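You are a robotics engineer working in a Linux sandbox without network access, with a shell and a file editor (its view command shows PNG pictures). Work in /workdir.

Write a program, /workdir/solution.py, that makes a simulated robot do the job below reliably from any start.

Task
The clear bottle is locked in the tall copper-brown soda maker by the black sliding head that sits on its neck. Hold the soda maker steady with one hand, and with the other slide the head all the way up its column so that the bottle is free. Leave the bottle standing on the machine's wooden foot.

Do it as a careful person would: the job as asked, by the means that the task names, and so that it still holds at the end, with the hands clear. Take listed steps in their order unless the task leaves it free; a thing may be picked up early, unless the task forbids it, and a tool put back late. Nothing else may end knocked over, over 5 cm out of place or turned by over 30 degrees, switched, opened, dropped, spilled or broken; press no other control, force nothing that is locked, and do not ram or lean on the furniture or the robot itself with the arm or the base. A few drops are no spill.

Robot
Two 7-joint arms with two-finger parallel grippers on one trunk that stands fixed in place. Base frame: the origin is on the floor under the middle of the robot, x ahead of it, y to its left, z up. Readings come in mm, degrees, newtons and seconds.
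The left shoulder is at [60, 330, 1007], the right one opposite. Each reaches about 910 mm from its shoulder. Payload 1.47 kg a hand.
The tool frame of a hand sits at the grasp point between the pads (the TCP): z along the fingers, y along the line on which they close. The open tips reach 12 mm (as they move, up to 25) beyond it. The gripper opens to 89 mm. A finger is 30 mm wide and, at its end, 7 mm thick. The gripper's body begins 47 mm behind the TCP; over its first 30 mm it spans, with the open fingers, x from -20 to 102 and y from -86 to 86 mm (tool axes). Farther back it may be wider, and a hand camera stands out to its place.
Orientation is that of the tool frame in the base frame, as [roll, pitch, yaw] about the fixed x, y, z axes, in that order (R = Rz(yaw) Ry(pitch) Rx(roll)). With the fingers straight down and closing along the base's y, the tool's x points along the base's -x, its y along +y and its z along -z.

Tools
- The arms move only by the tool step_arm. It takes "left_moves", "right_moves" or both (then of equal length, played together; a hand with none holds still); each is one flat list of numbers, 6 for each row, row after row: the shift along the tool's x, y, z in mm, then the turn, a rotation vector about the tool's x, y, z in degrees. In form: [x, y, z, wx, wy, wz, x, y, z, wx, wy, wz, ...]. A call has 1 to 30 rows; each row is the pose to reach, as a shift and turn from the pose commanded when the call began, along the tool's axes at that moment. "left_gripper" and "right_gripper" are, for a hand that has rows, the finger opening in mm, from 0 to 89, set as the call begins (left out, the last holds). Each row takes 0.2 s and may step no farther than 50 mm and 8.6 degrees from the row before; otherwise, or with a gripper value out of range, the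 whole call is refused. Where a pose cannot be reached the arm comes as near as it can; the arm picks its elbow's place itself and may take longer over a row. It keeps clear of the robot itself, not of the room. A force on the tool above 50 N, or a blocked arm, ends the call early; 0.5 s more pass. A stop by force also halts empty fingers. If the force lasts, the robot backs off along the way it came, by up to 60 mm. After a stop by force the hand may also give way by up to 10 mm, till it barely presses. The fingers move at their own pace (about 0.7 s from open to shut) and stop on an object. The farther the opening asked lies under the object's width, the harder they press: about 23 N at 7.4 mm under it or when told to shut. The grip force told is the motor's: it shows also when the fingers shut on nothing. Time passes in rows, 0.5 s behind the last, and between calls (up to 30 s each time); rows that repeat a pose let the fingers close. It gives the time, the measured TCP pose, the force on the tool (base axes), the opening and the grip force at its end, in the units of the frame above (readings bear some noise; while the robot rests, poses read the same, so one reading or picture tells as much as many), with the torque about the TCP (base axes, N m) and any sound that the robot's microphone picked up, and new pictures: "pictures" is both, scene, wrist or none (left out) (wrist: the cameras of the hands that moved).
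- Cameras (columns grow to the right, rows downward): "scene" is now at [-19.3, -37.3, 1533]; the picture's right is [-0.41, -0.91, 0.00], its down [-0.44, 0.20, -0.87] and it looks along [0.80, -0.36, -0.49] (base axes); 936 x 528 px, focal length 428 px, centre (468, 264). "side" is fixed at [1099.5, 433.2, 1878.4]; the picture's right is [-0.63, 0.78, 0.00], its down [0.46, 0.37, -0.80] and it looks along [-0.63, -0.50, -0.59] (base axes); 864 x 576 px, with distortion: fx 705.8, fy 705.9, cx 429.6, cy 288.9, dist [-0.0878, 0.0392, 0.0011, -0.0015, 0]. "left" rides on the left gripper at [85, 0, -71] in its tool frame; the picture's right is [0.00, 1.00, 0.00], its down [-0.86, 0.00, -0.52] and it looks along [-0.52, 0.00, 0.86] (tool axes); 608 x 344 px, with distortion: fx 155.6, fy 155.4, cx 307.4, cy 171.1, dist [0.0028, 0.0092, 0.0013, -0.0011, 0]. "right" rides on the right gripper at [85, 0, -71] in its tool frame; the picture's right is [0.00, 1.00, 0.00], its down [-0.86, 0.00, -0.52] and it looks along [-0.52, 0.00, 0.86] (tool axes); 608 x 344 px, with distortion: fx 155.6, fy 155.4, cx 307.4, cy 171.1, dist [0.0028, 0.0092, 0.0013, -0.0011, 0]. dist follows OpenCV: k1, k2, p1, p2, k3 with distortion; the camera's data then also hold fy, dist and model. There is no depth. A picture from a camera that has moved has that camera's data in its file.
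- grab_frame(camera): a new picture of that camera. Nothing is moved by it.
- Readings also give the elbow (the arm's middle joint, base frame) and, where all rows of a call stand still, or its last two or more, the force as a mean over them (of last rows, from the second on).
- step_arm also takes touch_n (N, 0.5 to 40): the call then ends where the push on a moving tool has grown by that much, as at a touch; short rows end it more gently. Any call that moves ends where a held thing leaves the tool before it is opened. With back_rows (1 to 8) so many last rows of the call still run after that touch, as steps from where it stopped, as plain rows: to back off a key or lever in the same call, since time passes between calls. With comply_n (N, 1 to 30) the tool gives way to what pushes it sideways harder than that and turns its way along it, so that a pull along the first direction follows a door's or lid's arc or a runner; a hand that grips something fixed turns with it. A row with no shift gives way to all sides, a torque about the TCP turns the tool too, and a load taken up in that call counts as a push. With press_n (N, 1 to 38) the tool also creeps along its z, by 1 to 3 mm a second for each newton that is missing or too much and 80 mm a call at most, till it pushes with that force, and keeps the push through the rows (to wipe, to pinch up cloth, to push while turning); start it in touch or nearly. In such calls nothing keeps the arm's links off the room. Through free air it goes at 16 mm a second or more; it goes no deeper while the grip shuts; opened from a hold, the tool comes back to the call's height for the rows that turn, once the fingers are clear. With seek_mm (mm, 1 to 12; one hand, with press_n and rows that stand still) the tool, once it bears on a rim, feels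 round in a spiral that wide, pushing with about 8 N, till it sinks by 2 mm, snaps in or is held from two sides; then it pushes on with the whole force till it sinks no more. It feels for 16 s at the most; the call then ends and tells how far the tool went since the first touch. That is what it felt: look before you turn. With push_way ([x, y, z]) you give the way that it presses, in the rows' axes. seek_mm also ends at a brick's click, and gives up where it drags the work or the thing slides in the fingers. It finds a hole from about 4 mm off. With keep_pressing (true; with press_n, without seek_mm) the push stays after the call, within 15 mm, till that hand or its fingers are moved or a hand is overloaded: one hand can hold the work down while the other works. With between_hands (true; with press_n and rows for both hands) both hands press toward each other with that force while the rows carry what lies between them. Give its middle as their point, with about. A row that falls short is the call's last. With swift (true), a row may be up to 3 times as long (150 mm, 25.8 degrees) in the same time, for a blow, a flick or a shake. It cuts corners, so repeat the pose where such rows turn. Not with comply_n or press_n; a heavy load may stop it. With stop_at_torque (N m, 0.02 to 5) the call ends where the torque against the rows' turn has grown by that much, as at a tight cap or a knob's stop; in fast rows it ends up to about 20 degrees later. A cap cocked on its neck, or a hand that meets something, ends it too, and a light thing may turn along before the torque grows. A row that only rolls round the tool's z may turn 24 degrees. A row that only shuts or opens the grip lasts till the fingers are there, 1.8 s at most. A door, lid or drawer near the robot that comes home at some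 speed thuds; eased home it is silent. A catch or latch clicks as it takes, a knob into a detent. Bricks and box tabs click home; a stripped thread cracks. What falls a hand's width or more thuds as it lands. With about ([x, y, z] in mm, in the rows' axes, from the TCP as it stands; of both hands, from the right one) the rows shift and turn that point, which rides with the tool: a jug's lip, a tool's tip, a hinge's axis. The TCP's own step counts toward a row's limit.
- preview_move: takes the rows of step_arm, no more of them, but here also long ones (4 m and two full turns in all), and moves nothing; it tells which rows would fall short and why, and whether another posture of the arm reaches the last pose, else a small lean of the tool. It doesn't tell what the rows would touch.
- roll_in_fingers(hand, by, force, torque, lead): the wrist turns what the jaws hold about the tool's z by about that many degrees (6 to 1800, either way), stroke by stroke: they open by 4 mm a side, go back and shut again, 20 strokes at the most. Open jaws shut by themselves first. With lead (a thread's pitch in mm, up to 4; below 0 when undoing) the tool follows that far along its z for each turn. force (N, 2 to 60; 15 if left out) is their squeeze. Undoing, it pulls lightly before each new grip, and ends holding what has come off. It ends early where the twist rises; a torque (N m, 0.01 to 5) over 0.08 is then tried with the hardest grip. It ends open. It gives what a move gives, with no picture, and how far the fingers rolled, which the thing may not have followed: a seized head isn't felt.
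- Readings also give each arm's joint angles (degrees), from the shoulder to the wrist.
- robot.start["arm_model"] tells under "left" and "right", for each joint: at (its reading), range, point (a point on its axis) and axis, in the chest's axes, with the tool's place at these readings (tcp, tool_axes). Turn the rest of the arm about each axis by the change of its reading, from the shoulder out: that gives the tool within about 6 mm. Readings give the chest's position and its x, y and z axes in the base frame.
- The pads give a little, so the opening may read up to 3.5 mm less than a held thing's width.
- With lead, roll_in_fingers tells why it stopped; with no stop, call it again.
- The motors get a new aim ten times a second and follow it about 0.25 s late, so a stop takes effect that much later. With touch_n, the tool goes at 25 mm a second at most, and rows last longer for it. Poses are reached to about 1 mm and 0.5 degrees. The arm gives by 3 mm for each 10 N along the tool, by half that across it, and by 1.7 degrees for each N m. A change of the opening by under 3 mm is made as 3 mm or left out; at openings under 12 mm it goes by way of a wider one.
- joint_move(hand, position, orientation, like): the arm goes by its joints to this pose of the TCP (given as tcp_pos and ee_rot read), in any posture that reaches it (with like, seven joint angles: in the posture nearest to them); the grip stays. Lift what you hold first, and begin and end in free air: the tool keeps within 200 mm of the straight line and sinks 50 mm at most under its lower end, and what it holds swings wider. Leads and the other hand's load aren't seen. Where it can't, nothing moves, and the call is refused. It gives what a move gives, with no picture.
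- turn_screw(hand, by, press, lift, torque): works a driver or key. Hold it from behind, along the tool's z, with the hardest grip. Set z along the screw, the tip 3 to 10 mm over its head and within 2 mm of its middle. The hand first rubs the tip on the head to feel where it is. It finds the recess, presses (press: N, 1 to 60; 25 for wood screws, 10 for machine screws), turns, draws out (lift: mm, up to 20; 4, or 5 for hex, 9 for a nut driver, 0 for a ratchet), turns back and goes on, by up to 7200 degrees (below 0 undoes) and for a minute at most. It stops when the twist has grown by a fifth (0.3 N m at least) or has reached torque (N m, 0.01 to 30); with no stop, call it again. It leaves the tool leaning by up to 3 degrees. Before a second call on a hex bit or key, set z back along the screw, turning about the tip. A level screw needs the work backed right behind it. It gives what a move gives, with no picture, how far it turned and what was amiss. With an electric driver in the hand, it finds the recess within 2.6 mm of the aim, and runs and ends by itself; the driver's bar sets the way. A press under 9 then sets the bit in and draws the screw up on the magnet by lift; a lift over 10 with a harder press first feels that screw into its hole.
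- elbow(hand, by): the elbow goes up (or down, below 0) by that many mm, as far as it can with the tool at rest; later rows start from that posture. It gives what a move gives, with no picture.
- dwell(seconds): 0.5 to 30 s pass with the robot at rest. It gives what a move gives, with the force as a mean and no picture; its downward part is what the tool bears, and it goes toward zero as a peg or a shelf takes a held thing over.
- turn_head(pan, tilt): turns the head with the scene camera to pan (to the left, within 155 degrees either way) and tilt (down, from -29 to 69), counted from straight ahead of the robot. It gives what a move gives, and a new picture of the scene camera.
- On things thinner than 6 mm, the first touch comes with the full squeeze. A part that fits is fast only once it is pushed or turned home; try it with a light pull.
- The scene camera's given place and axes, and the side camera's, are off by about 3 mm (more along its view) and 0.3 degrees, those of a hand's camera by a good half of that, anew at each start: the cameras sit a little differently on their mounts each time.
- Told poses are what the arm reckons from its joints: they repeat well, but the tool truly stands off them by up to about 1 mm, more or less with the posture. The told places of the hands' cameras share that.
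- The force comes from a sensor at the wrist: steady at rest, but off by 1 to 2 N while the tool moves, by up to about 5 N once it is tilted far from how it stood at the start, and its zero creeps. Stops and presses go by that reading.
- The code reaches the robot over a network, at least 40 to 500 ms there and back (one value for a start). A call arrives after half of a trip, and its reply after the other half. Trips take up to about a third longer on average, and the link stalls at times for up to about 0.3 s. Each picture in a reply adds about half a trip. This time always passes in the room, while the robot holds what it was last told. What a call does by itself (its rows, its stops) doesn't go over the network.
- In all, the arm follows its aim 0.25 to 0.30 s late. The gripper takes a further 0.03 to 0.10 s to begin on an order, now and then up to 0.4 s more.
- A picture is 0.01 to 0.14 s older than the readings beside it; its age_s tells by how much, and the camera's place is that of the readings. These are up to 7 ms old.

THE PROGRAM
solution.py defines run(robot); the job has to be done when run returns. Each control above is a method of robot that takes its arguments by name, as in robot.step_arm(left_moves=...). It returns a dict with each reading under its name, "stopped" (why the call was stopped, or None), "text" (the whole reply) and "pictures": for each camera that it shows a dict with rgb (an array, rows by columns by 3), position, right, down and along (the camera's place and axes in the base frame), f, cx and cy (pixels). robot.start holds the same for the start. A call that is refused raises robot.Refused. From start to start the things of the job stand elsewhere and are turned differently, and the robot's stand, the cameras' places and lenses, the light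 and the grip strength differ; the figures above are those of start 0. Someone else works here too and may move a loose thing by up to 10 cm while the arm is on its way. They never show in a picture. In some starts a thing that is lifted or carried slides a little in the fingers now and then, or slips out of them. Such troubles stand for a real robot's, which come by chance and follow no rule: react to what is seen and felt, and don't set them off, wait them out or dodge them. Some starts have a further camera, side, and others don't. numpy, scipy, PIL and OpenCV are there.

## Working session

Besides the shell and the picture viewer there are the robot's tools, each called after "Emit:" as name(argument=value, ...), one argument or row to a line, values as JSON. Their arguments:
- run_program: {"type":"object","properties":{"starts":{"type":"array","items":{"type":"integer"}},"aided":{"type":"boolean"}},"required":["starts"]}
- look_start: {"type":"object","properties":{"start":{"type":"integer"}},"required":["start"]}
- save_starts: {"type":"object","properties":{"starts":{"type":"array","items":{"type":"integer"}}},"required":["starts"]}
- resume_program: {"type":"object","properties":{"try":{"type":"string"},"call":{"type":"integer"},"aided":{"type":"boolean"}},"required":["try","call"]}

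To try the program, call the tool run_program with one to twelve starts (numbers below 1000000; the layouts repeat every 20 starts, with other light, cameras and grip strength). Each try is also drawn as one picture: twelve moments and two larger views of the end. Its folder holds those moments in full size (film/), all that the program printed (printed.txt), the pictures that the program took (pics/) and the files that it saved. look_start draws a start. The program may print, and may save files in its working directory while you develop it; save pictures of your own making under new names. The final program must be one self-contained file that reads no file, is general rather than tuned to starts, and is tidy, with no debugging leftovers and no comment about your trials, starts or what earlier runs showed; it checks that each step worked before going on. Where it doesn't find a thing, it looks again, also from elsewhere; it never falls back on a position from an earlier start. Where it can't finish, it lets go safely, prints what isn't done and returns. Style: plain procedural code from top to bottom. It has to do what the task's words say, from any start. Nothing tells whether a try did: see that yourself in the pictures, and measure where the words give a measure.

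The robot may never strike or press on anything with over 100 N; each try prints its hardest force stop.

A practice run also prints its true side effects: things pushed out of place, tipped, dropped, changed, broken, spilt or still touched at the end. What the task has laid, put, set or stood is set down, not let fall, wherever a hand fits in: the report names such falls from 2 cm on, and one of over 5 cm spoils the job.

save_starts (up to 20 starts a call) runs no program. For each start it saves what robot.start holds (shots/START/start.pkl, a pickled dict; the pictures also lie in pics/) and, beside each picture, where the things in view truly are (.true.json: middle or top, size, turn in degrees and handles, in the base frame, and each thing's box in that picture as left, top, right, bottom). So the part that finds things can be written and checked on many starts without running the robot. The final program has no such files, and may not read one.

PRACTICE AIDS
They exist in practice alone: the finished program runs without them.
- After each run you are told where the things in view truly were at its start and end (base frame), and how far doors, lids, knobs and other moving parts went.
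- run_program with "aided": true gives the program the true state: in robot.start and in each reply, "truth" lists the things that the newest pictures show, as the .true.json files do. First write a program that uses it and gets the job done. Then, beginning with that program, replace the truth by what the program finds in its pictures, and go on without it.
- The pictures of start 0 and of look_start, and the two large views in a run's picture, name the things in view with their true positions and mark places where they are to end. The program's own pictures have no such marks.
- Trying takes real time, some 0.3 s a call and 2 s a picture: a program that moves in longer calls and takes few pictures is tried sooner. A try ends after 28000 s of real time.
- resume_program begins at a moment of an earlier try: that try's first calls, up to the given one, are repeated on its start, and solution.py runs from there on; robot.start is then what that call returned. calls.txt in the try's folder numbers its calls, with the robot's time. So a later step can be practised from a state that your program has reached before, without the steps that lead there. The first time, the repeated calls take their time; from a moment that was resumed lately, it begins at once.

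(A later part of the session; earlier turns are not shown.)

View /workdir/pics/sheet0.png

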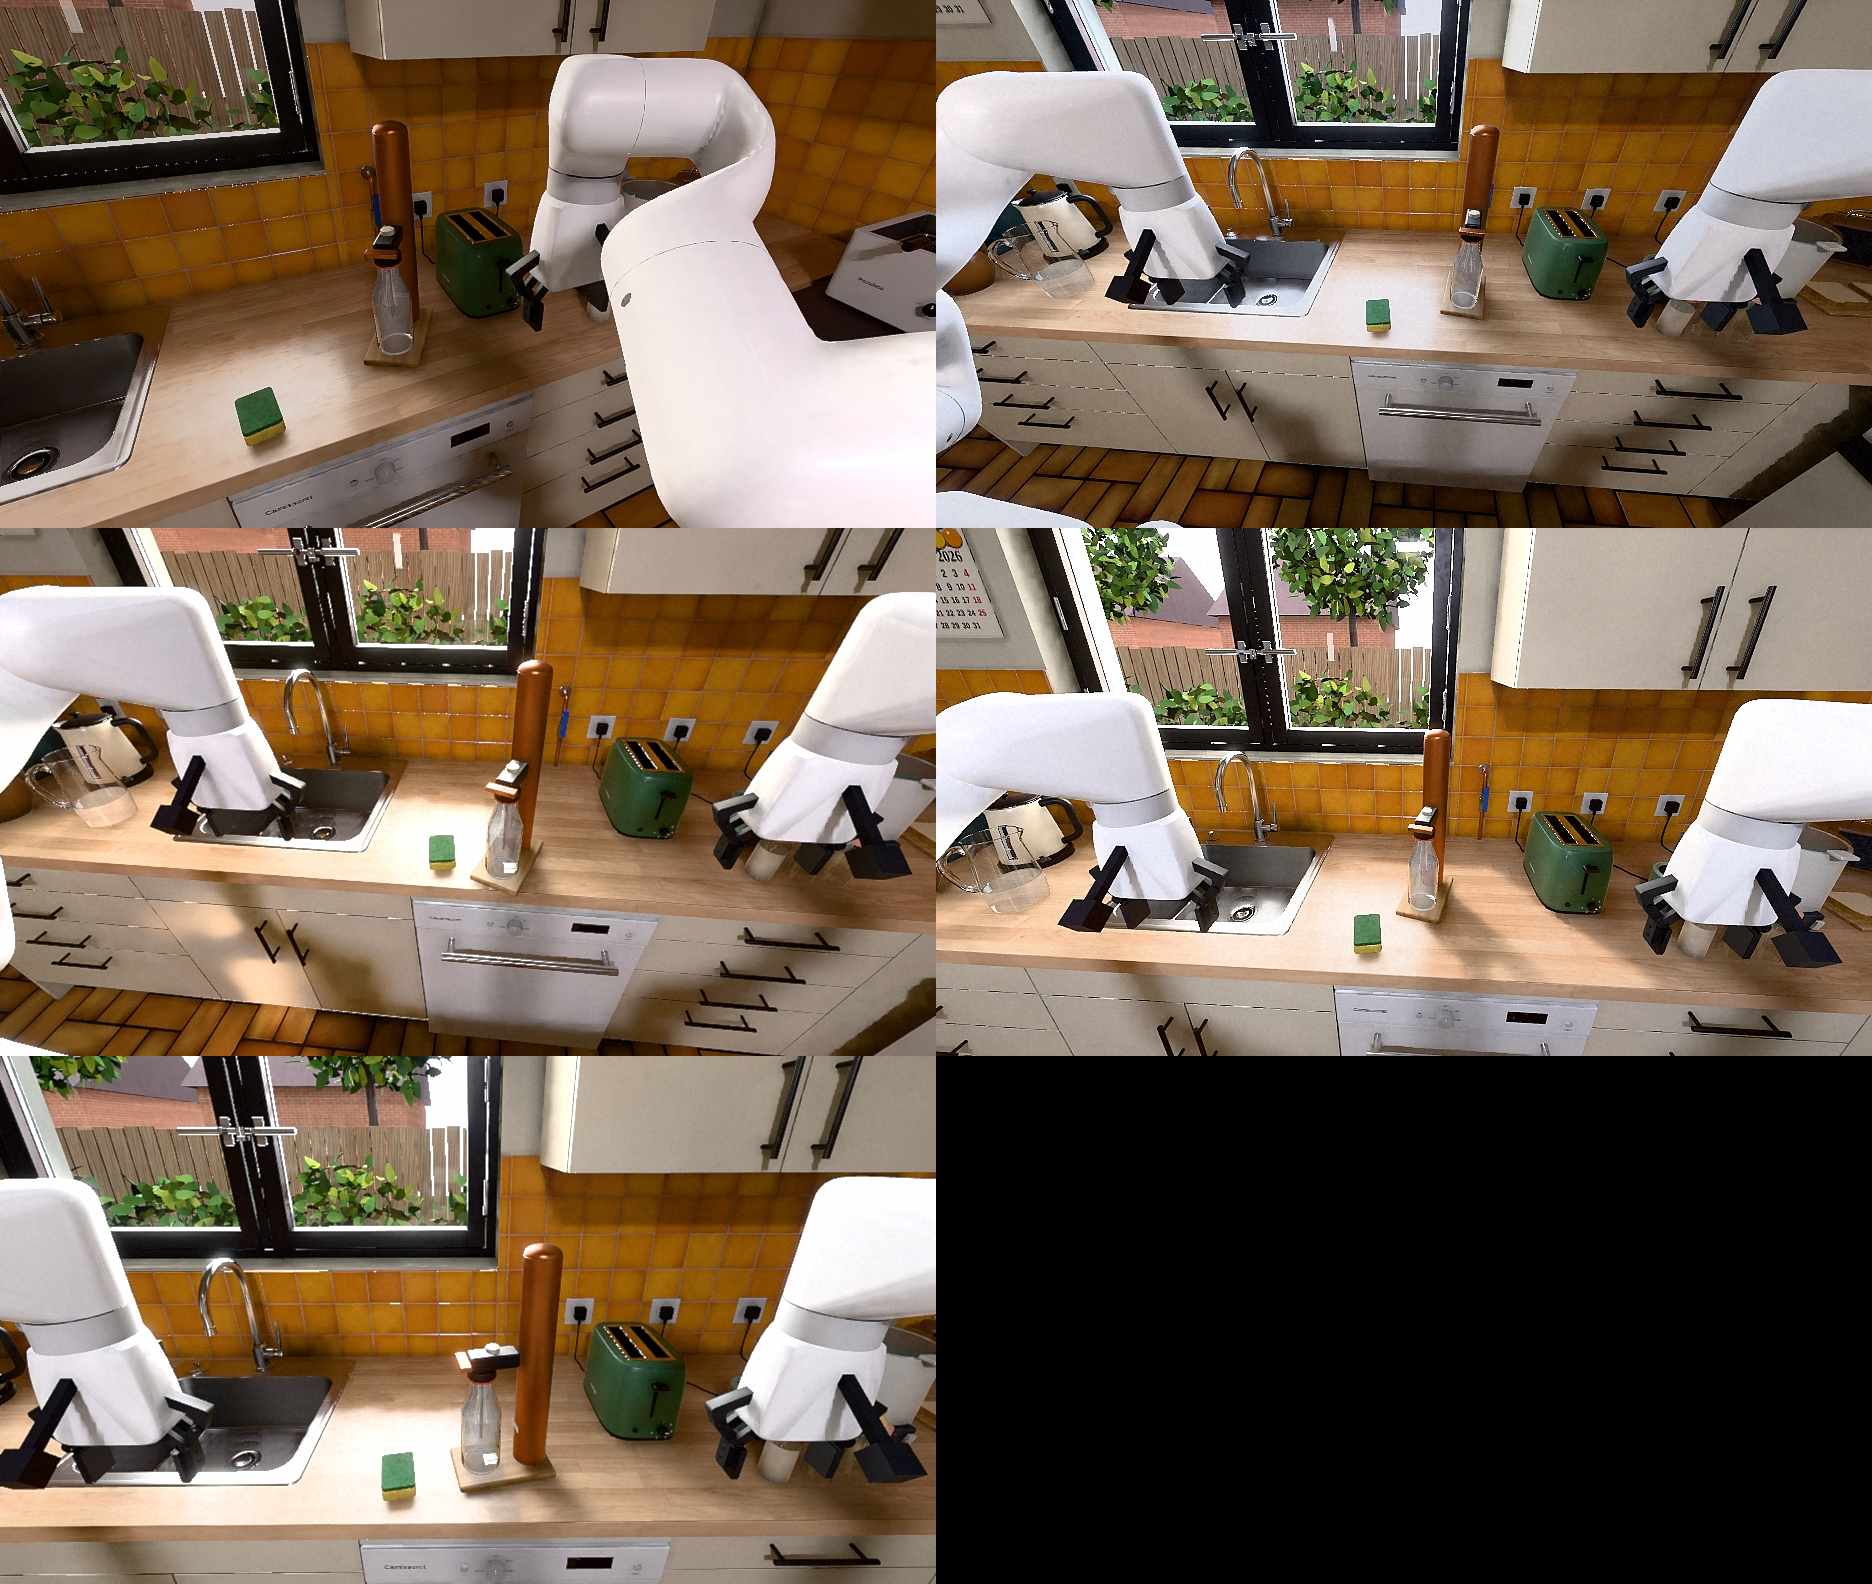

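View /workdir/pics/sheet1.png

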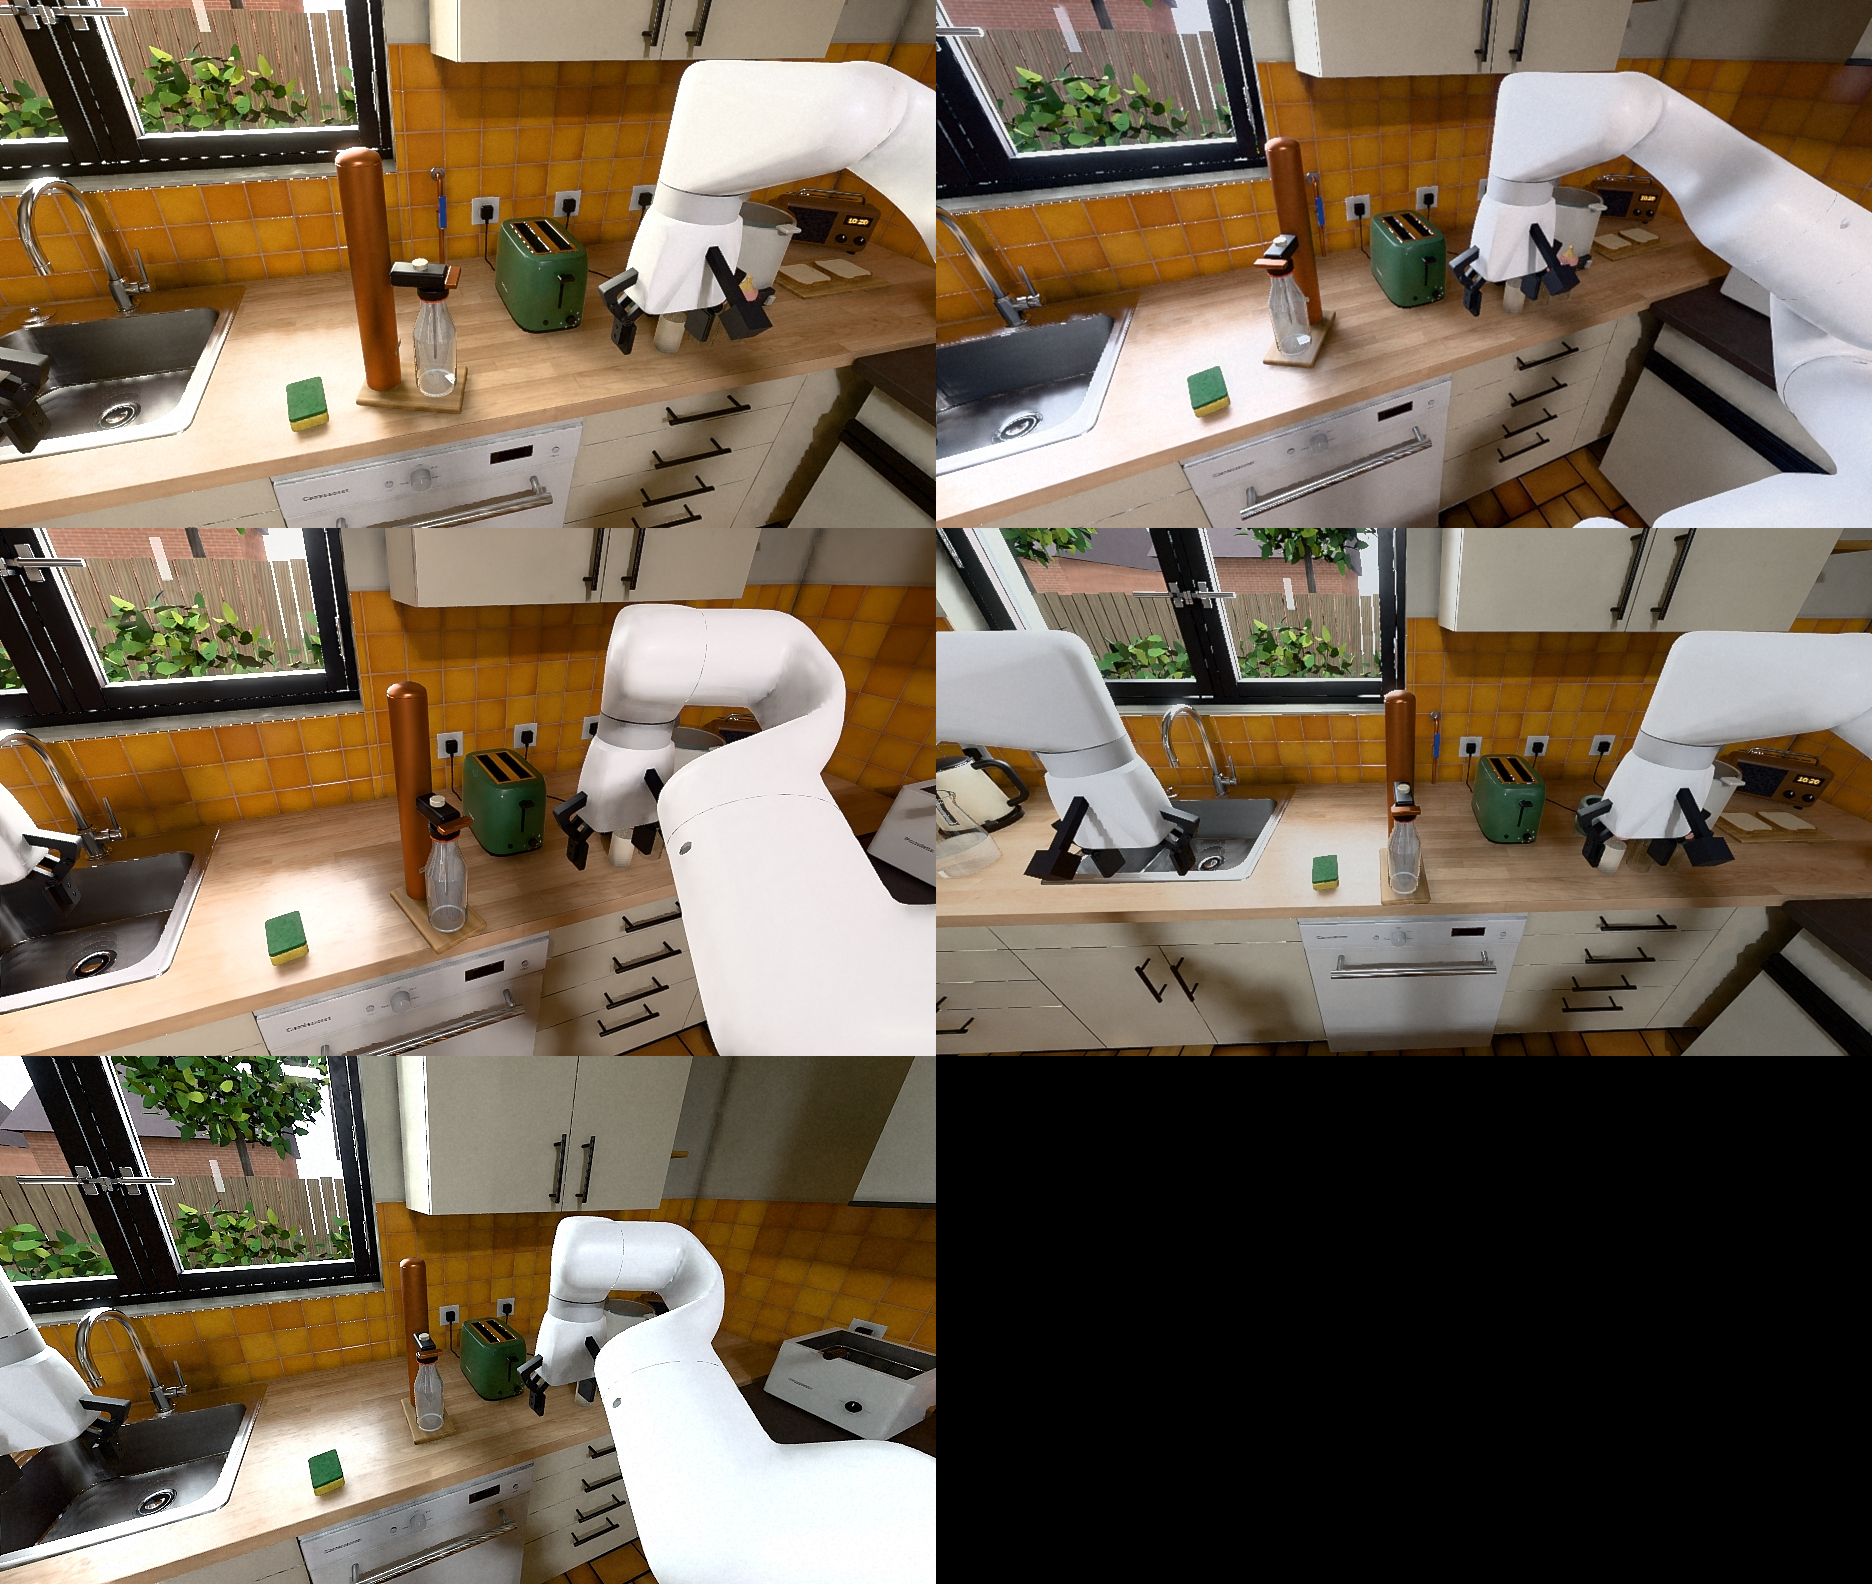

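View /workdir/pics/sheet2.png

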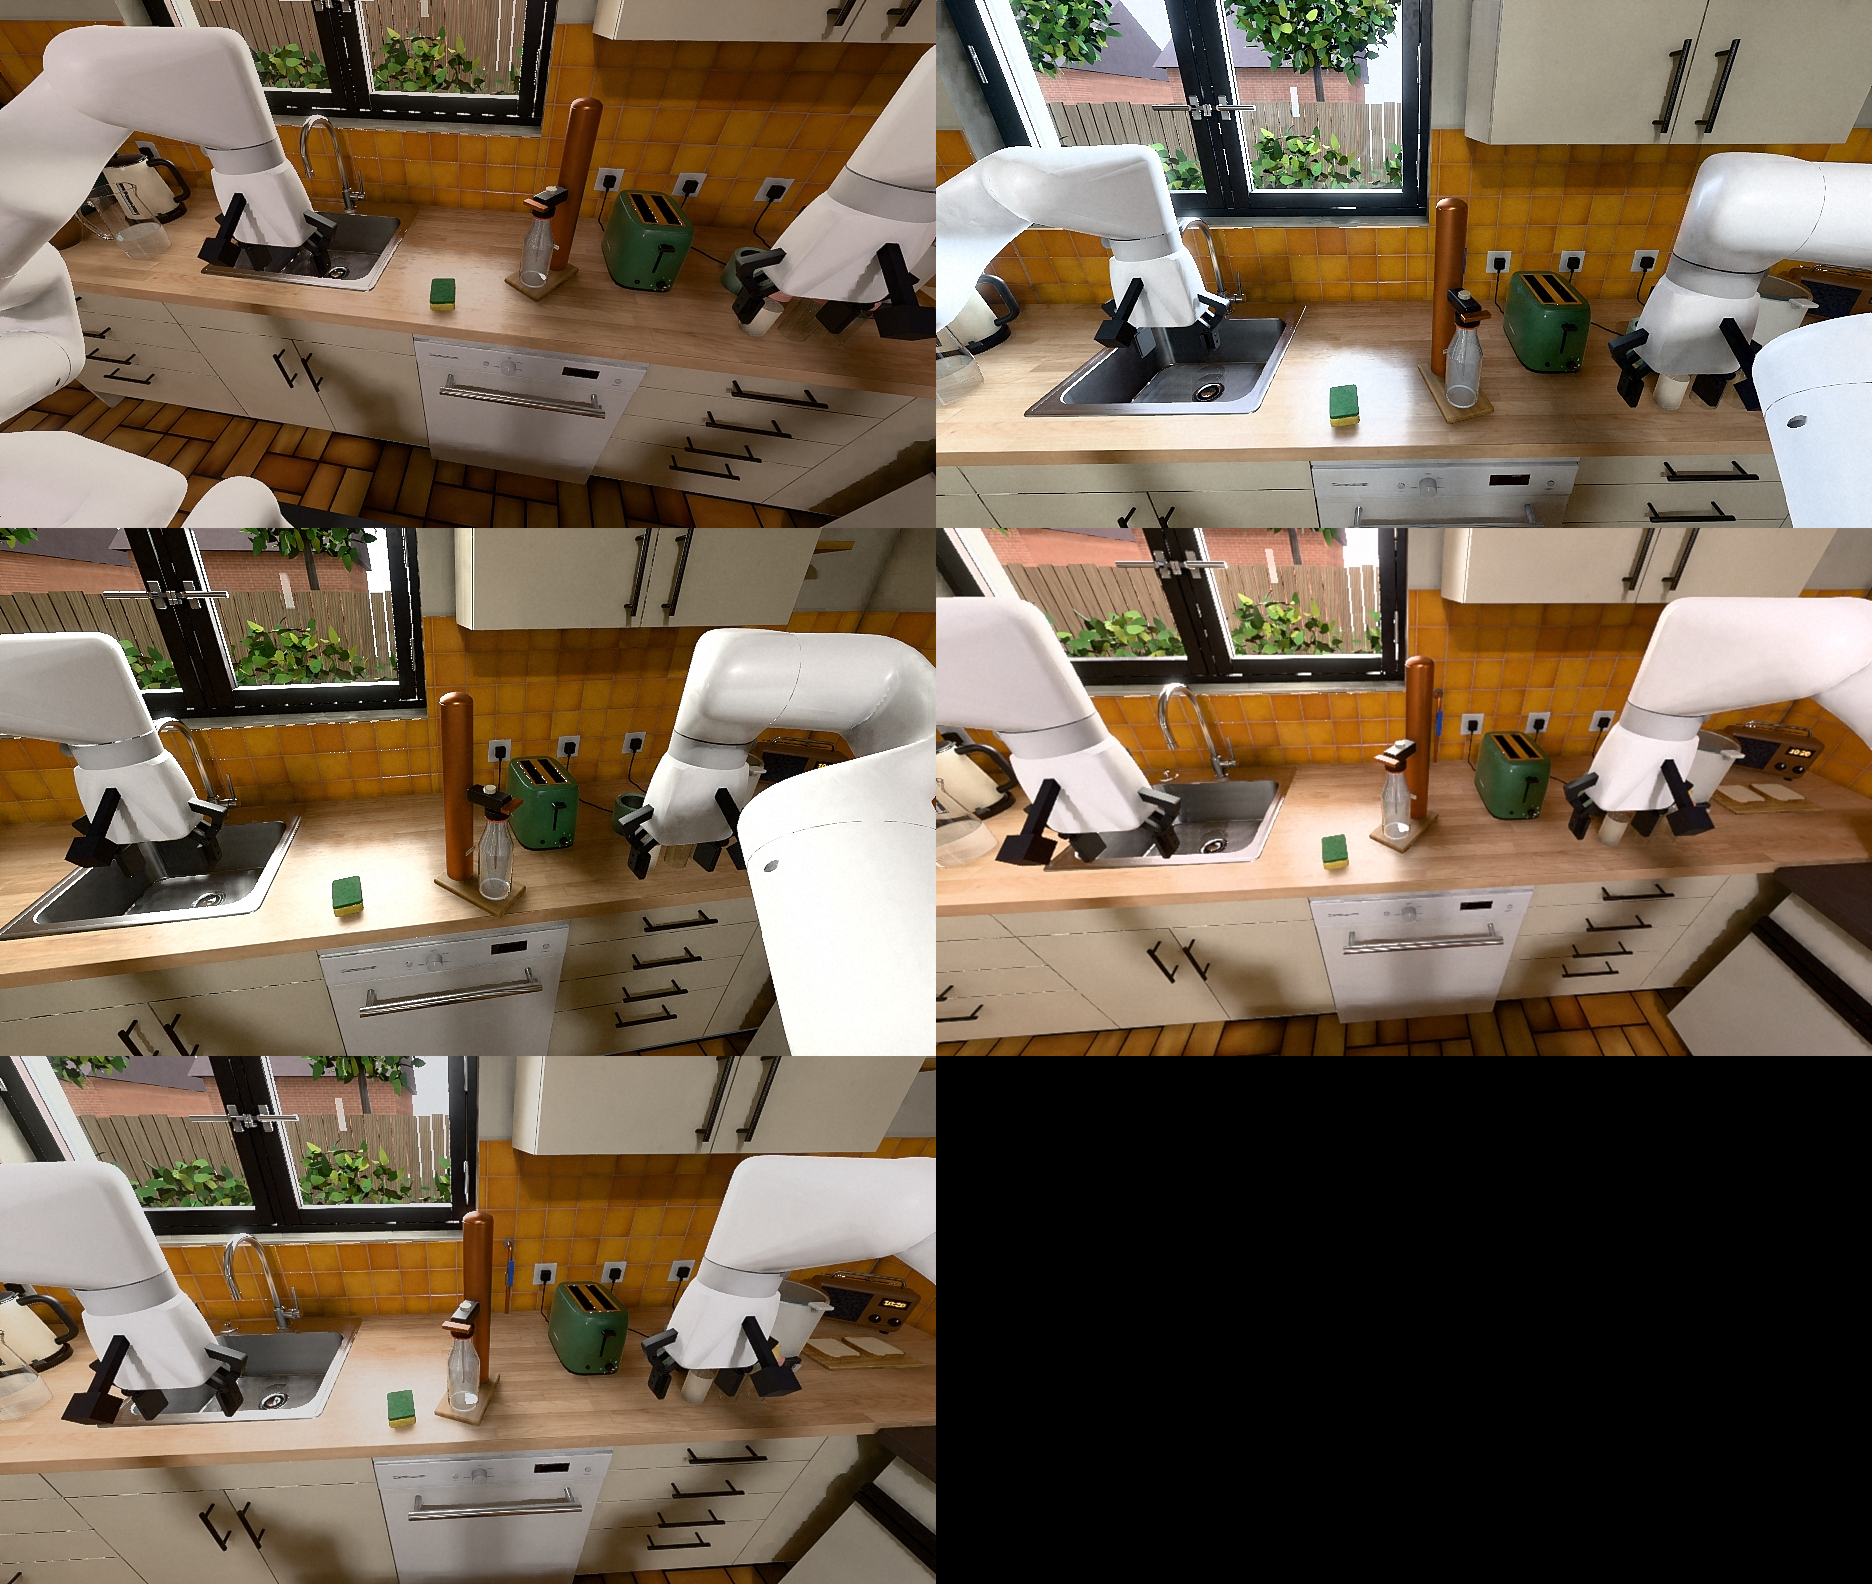

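View /workdir/pics/sheet3.png

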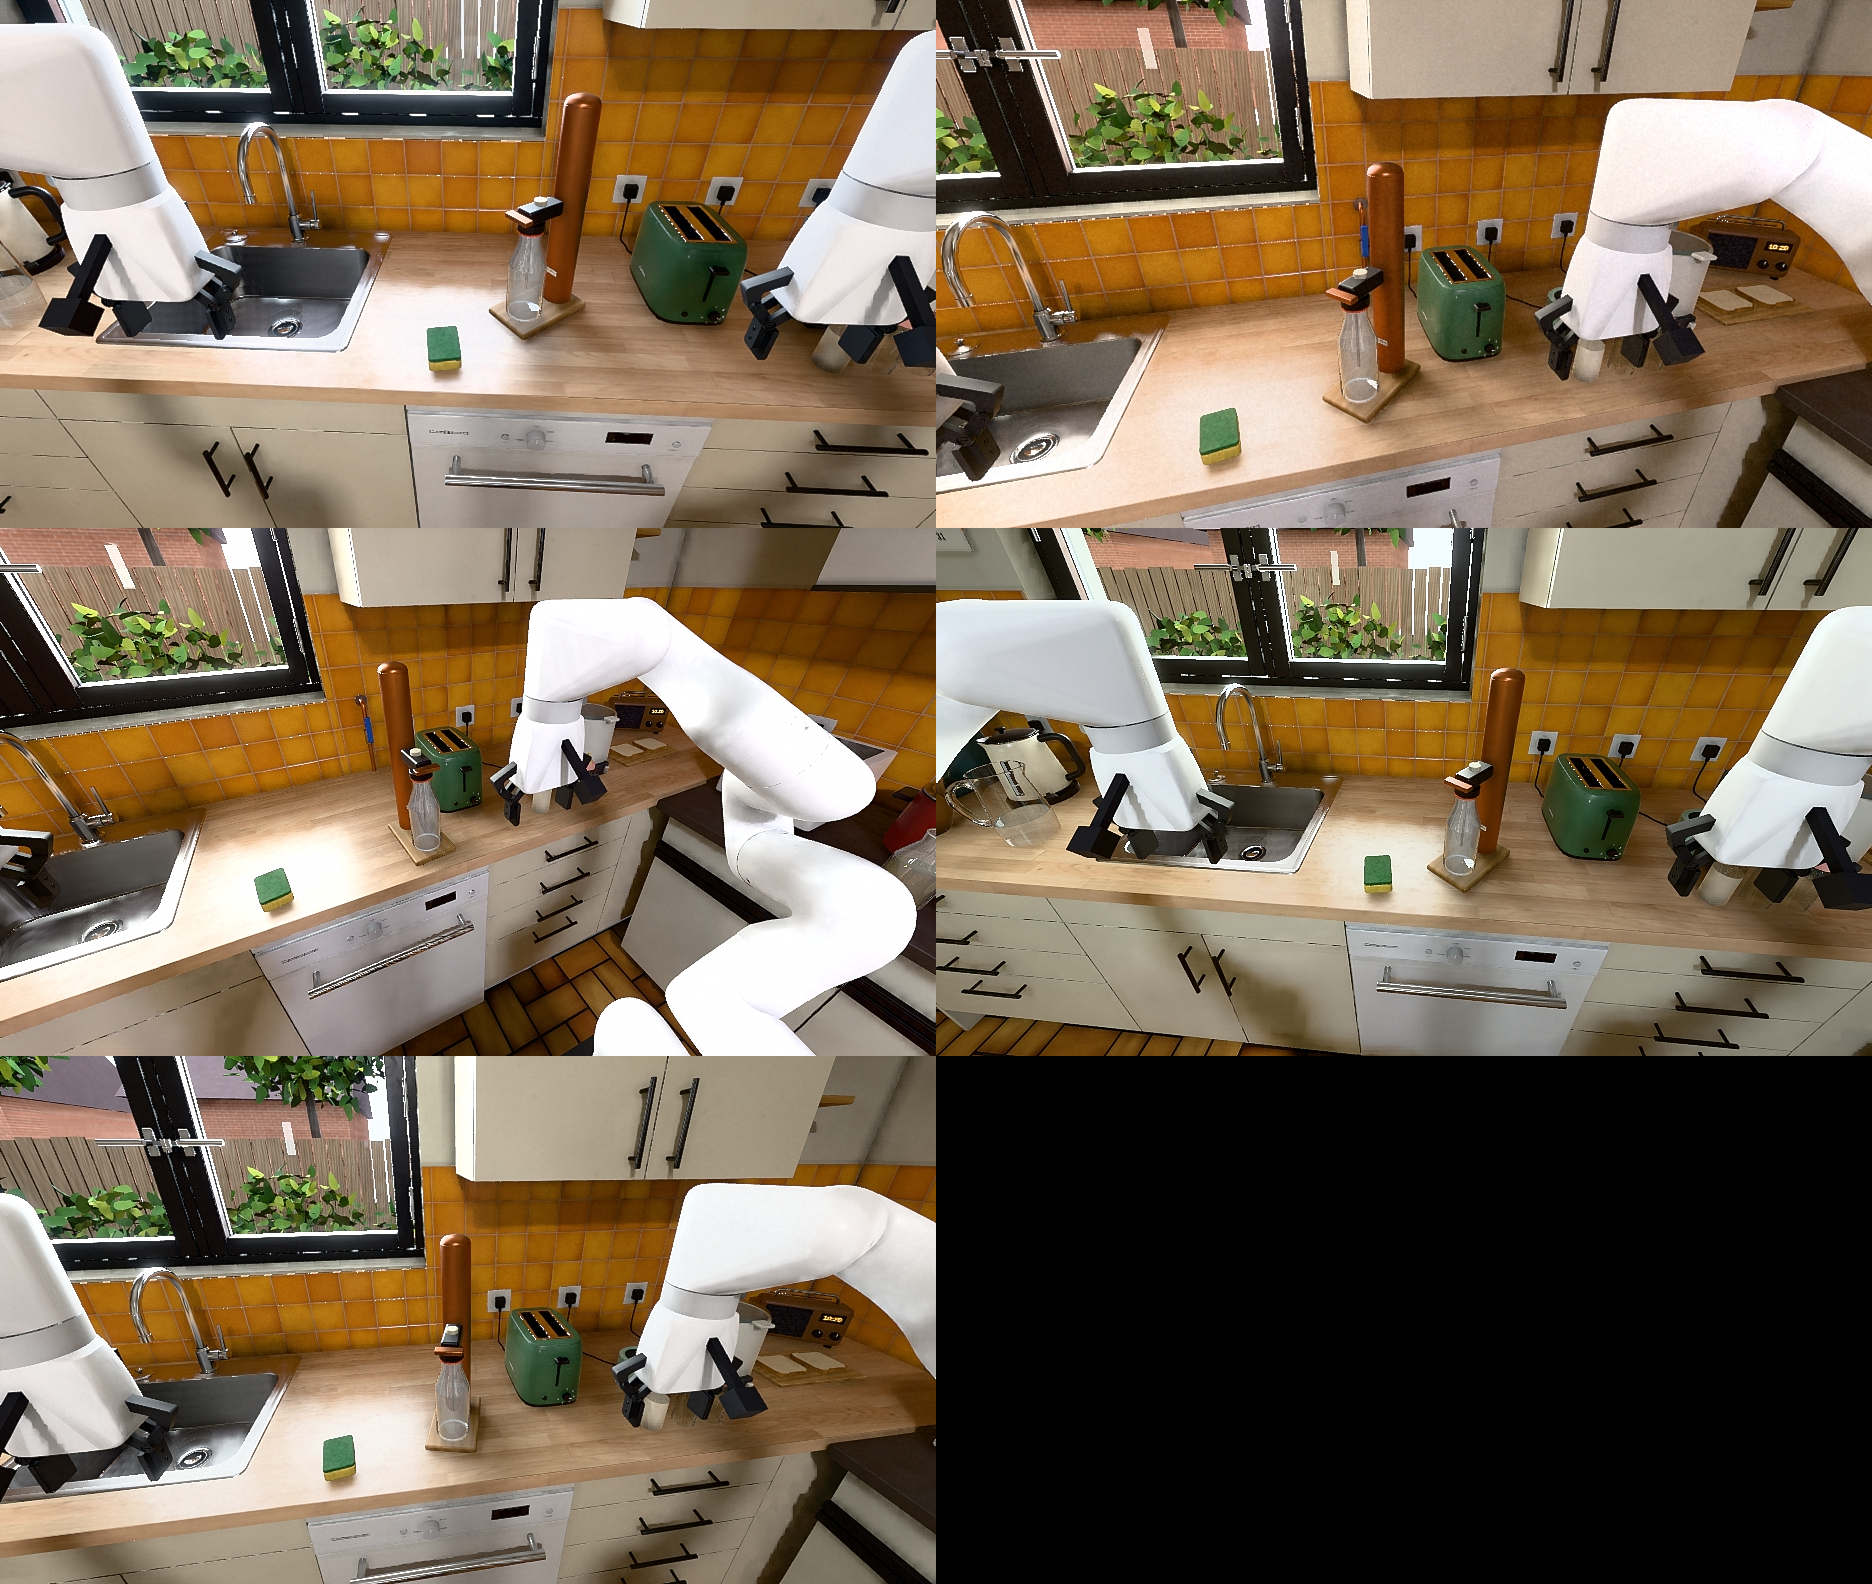

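```bash
cd /workdir; cat > crop.py <<'E'
import json,pickle
from PIL import Image
W=Image.new('RGB',(1800,1100))
x=0
for s,c in [(4,'scene'),(5,'scene'),(5,'side'),(4,'side')]:
    th={t['name']:t for t in json.load(open(f'shots/{s}/pics/000_{c}.true.json'))['things']}
    b=th['soda maker']['box']
    im=Image.open(f'shots/{s}/pics/000_{c}.png').crop((b[0]-5,b[1]-5,b[2]+5,b[3]+5))
    k=min(1100/im.height,450/im.width)
    im=im.resize((int(im.width*k),int(im.height*k)),Image.LANCZOS)
    W.paste(im,(x,0)); x+=450
W.save('pics/crop.png')
E
python3 crop.py; python3 - <<'E'
import pickle
for s in range(20):
    d=pickle.load(open(f'/workdir/shots/{s}/start.pkl','rb'))
    print(s,d['left_joint angles'],d['right_joint angles'],d['pictures']['side']['position'],d['pictures']['left']['f'],d['pictures']['left']['rgb'].shape,d['pictures']['scene']['rgb'].shape, 'dist' in d['pictures']['scene'])
E
```

```text
0 [102.3, -43.0, -51.1, 81.7, -38.8, 121.9, -142.9] [-51.5, -37.4, 25.6, 99.6, 16.7, 114.1, 156.2] [1099.5  433.2 1878.4] 155.6 (344, 608, 3) (528, 936, 3) False
1 [87.1, -51.3, -32.6, 97.0, -31.0, 125.1, -133.8] [60.4, -40.2, -28.5, 99.2, -20.0, 116.0, -151.2] [1134.1  489.4 1777.7] 155.6 (344, 608, 3) (528, 936, 3) False
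2 [87.0, -51.3, -32.6, 97.1, -31.0, 125.1, -133.8] [60.3, -40.1, -28.4, 99.2, -20.0, 116.0, -151.1] [ 741.9  610.9 1820.9] 155.6 (344, 608, 3) (528, 936, 3) False
3 [87.0, -51.2, -32.6, 97.1, -31.0, 125.0, -133.7] [60.4, -40.2, -28.5, 99.2, -20.0, 116.0, -151.2] [ 353.5 1045.1 1917.2] 155.6 (344, 608, 3) (528, 936, 3) False
4 [87.1, -51.3, -32.7, 97.0, -30.9, 125.1, -133.7] [60.3, -40.3, -28.5, 99.1, -19.9, 115.9, -151.3] [ 490.    61.9 2142.5] 155.6 (344, 608, 3) (528, 936, 3) False
5 [87.1, -51.2, -32.8, 97.0, -30.9, 125.1, -133.9] [60.4, -40.1, -28.5, 99.1, -20.1, 116.1, -151.2] [ 260.1 -438.8 1966.2] 155.6 (344, 608, 3) (528, 936, 3) False
6 [87.1, -51.2, -32.6, 97.0, -31.0, 125.1, -133.8] [60.3, -40.2, -28.5, 99.2, -20.1, 116.1, -151.2] [1058.7  382.6 1928.9] 155.6 (344, 608, 3) (528, 936, 3) False
7 [102.3, -42.8, -51.2, 81.6, -38.7, 121.9, -142.9] [-51.4, -37.5, 25.5, 99.6, 16.7, 114.1, 156.2] [ 538.3  713.3 1728. ] 155.6 (344, 608, 3) (528, 936, 3) False
8 [87.1, -51.3, -32.7, 97.0, -31.0, 125.1, -133.8] [60.4, -40.2, -28.5, 99.1, -20.1, 116.0, -151.2] [ 414.5 -498.1 1959.1] 155.6 (344, 608, 3) (528, 936, 3) False
9 [102.4, -43.0, -51.2, 81.7, -38.8, 121.9, -142.9] [-51.4, -37.4, 25.5, 99.6, 16.7, 114.1, 156.2] [ 813.3  667.3 1814.4] 155.6 (344, 608, 3) (528, 936, 3) False
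10 [87.1, -51.2, -32.6, 97.0, -30.9, 125.1, -133.8] [60.4, -40.2, -28.5, 99.2, -20.0, 116.0, -151.2] [ 370.  -635.5 1868. ] 155.6 (344, 608, 3) (528, 936, 3) False
11 [102.4, -43.0, -51.1, 81.6, -38.8, 121.9, -142.9] [-51.4, -37.4, 25.5, 99.6, 16.7, 114.0, 156.2] [ 640.1 -540.1 1965.2] 155.6 (344, 608, 3) (528, 936, 3) False
12 [102.4, -43.0, -51.1, 81.7, -38.8, 122.0, -142.9] [-51.5, -37.5, 25.5, 99.7, 16.7, 114.1, 156.2] [ 569.6 -719.4 2268.3] 155.6 (344, 608, 3) (528, 936, 3) False
13 [87.3, -51.3, -32.7, 97.0, -31.1, 125.1, -133.9] [60.4, -40.2, -28.5, 99.2, -20.0, 116.1, -151.2] [1043.1  593.9 1747. ] 155.6 (344, 608, 3) (528, 936, 3) False
14 [87.1, -51.3, -32.6, 97.0, -31.0, 125.1, -133.8] [60.4, -40.2, -28.5, 99.1, -20.0, 116.0, -151.2] [1061.4  235.7 1954.6] 155.6 (344, 608, 3) (528, 936, 3) False
15 [87.1, -51.3, -32.5, 97.2, -31.1, 125.1, -133.7] [60.4, -40.2, -28.5, 99.2, -20.1, 116.0, -151.2] [ 815.   795.5 2222.7] 155.6 (344, 608, 3) (528, 936, 3) False
16 [87.1, -51.3, -32.7, 97.0, -31.0, 125.1, -133.8] [60.4, -40.2, -28.4, 99.2, -20.0, 116.1, -151.3] [1098.    29.5 1989.6] 155.6 (344, 608, 3) (528, 936, 3) False
17 [-77.3, -25.9, 51.4, 84.2, 21.5, 111.3, 159.1] [80.3, -48.1, -32.4, 97.7, -28.1, 122.2, -138.6] [ 739.   604.7 1898.3] 155.6 (344, 608, 3) (528, 936, 3) False
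18 [87.1, -51.4, -32.6, 97.1, -31.0, 125.1, -133.6] [60.4, -40.1, -28.5, 99.2, -20.0, 116.0, -151.2] [1086.   248.9 1951. ] 155.6 (344, 608, 3) (528, 936, 3) False
19 [87.0, -51.3, -32.8, 96.9, -30.8, 125.3, -133.8] [60.4, -40.2, -28.5, 99.1, -20.1, 116.0, -151.2] [ 966.1  950.5 1951.1] 155.6 (344, 608, 3) (528, 936, 3) False
```

View /workdir/pics/crop.png

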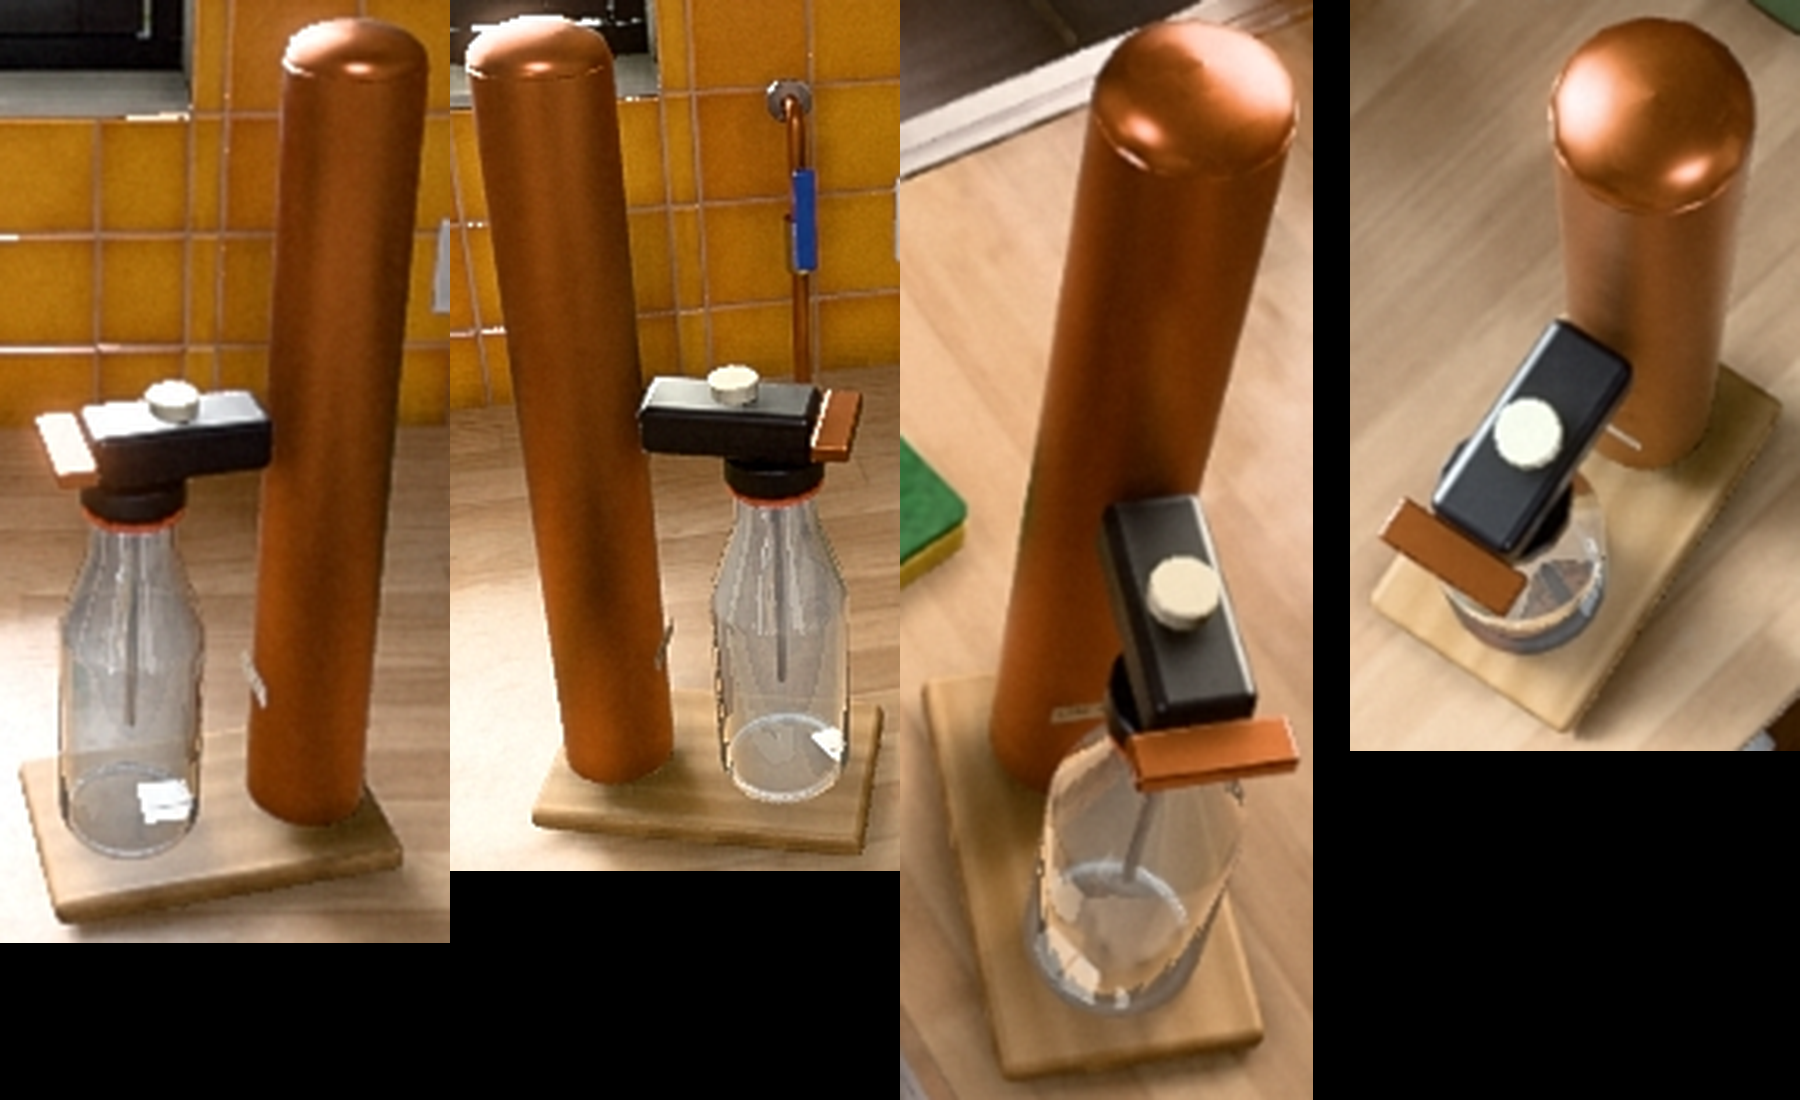

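```bash
cd /workdir; cat > dev.py <<'E'
import json,pickle,glob
import numpy as np, cv2
def load(s):
    d=pickle.load(open(f'/workdir/shots/{s}/start.pkl','rb'))
    th={}
    for f in glob.glob(f'/workdir/shots/{s}/pics/*.true.json'):
        for t in json.load(open(f))['things']: th[t['name']]=t
    return d,th
def truepose(th):
    m=th['soda maker'];M=np.array(m['centre'][:2]);h=np.array(th['soda maker head']['handles'][0][:2])
    a=np.radians(m['yaw']-90)
    u=np.array([np.cos(a),np.sin(a)])
    b=np.array(th['soda bottle']['centre'][:2])
    M=(M+(h-80*u)+(b-45*u))/3
    return M[0],M[1],a%(2*np.pi)
def proj(c,P):
    P=np.asarray(P,float)-c['position']
    z=P@c['along'];x=P@c['right']/z;y=P@c['down']/z
    if 'dist' in c:
        k1,k2,p1,p2,k3=c['dist'];r=x*x+y*y;g=1+k1*r+k2*r*r+k3*r**3
        x,y=x*g+2*p1*x*y+p2*(r+2*x*x),y*g+p1*(r+2*y*y)+2*p2*x*y
    return np.stack([c['cx']+c['f']*x,c['cy']+c.get('fy',c['f'])*y],-1)
def ray(c,px):
    K=np.array([[c['f'],0,c['cx']],[0,c.get('fy',c['f']),c['cy']],[0,0,1]])
    x,y=cv2.undistortPoints(np.array([[px]],float),K,np.array(c.get('dist',np.zeros(5)),float))[0,0]
    d=x*c['right']+y*c['down']+c['along'];return d/np.linalg.norm(d)
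def onz(c,px,z):
    d=ray(c,px);return c['position']+d*(z-c['position'][2])/d[2]
def tri(obs):
    A=np.zeros((3,3));b=np.zeros(3)
    for c,px in obs:
        d=ray(c,px);N=np.eye(3)-np.outer(d,d);A+=N;b+=N@c['position']
    return np.linalg.solve(A,b)
def W(pose,P):
    x,y,a=pose;P=np.asarray(P,float)
    return np.stack([x+P[...,0]*np.cos(a)-P[...,1]*np.sin(a),y+P[...,0]*np.sin(a)+P[...,1]*np.cos(a),P[...,2]+910],-1)
def box(u0,u1,v,z0,z1):
    L=[]
    for z in (z0,z1): L.append([(u0,-v,z),(u1,-v,z),(u1,v,z),(u0,v,z),(u0,-v,z)])
    for a in (u0,u1):
        for b in (-v,v): L.append([(a,b,z0),(a,b,z1)])
    return L
def circ(u,r,z):
    t=np.linspace(0,2*np.pi,40);return [np.stack([u+r*np.cos(t),r*np.sin(t),z+0*t],-1)]
E
cat > ov.py <<'E'
from dev import *
import sys
L=box(-100,100,60,0,16)+circ(-55,33,16)+circ(-55,33,450)+circ(-55,33,300)+circ(-55,2,468)+box(-22,70,20,240,273)+box(70,90,30,254,262)+circ(25,12,284)+circ(45,22,222)+circ(45,40,16)+circ(45,40,140)+circ(45,17,205)
out=[]
for s,cn in [(4,'scene'),(5,'scene'),(5,'side'),(4,'side')]:
    d,th=load(s);p=truepose(th);c=d['pictures'][cn]
    pts=np.concatenate([proj(c,W(p,l)) for l in L]);x0,y0=(pts.min(0)-6).astype(int);x1,y1=(pts.max(0)+6).astype(int)
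    k=4
    im=cv2.resize(c['rgb'][y0:y1,x0:x1],None,fx=k,fy=k,interpolation=cv2.INTER_CUBIC)
    for l in L:
        q=((proj(c,W(p,l))-[x0,y0])*k-.5)
        cv2.polylines(im,[np.round(q*16).astype(np.int32)],False,(0,255,255),1,cv2.LINE_AA,4)
    out.append(im)
H=max(i.shape[0] for i in out)
cv2.imwrite('pics/ov.png',np.hstack([np.pad(i,((0,H-i.shape[0]),(0,0),(0,0))) for i in out])[...,::-1])
E
python3 ov.py
```

```text
(no output)
```

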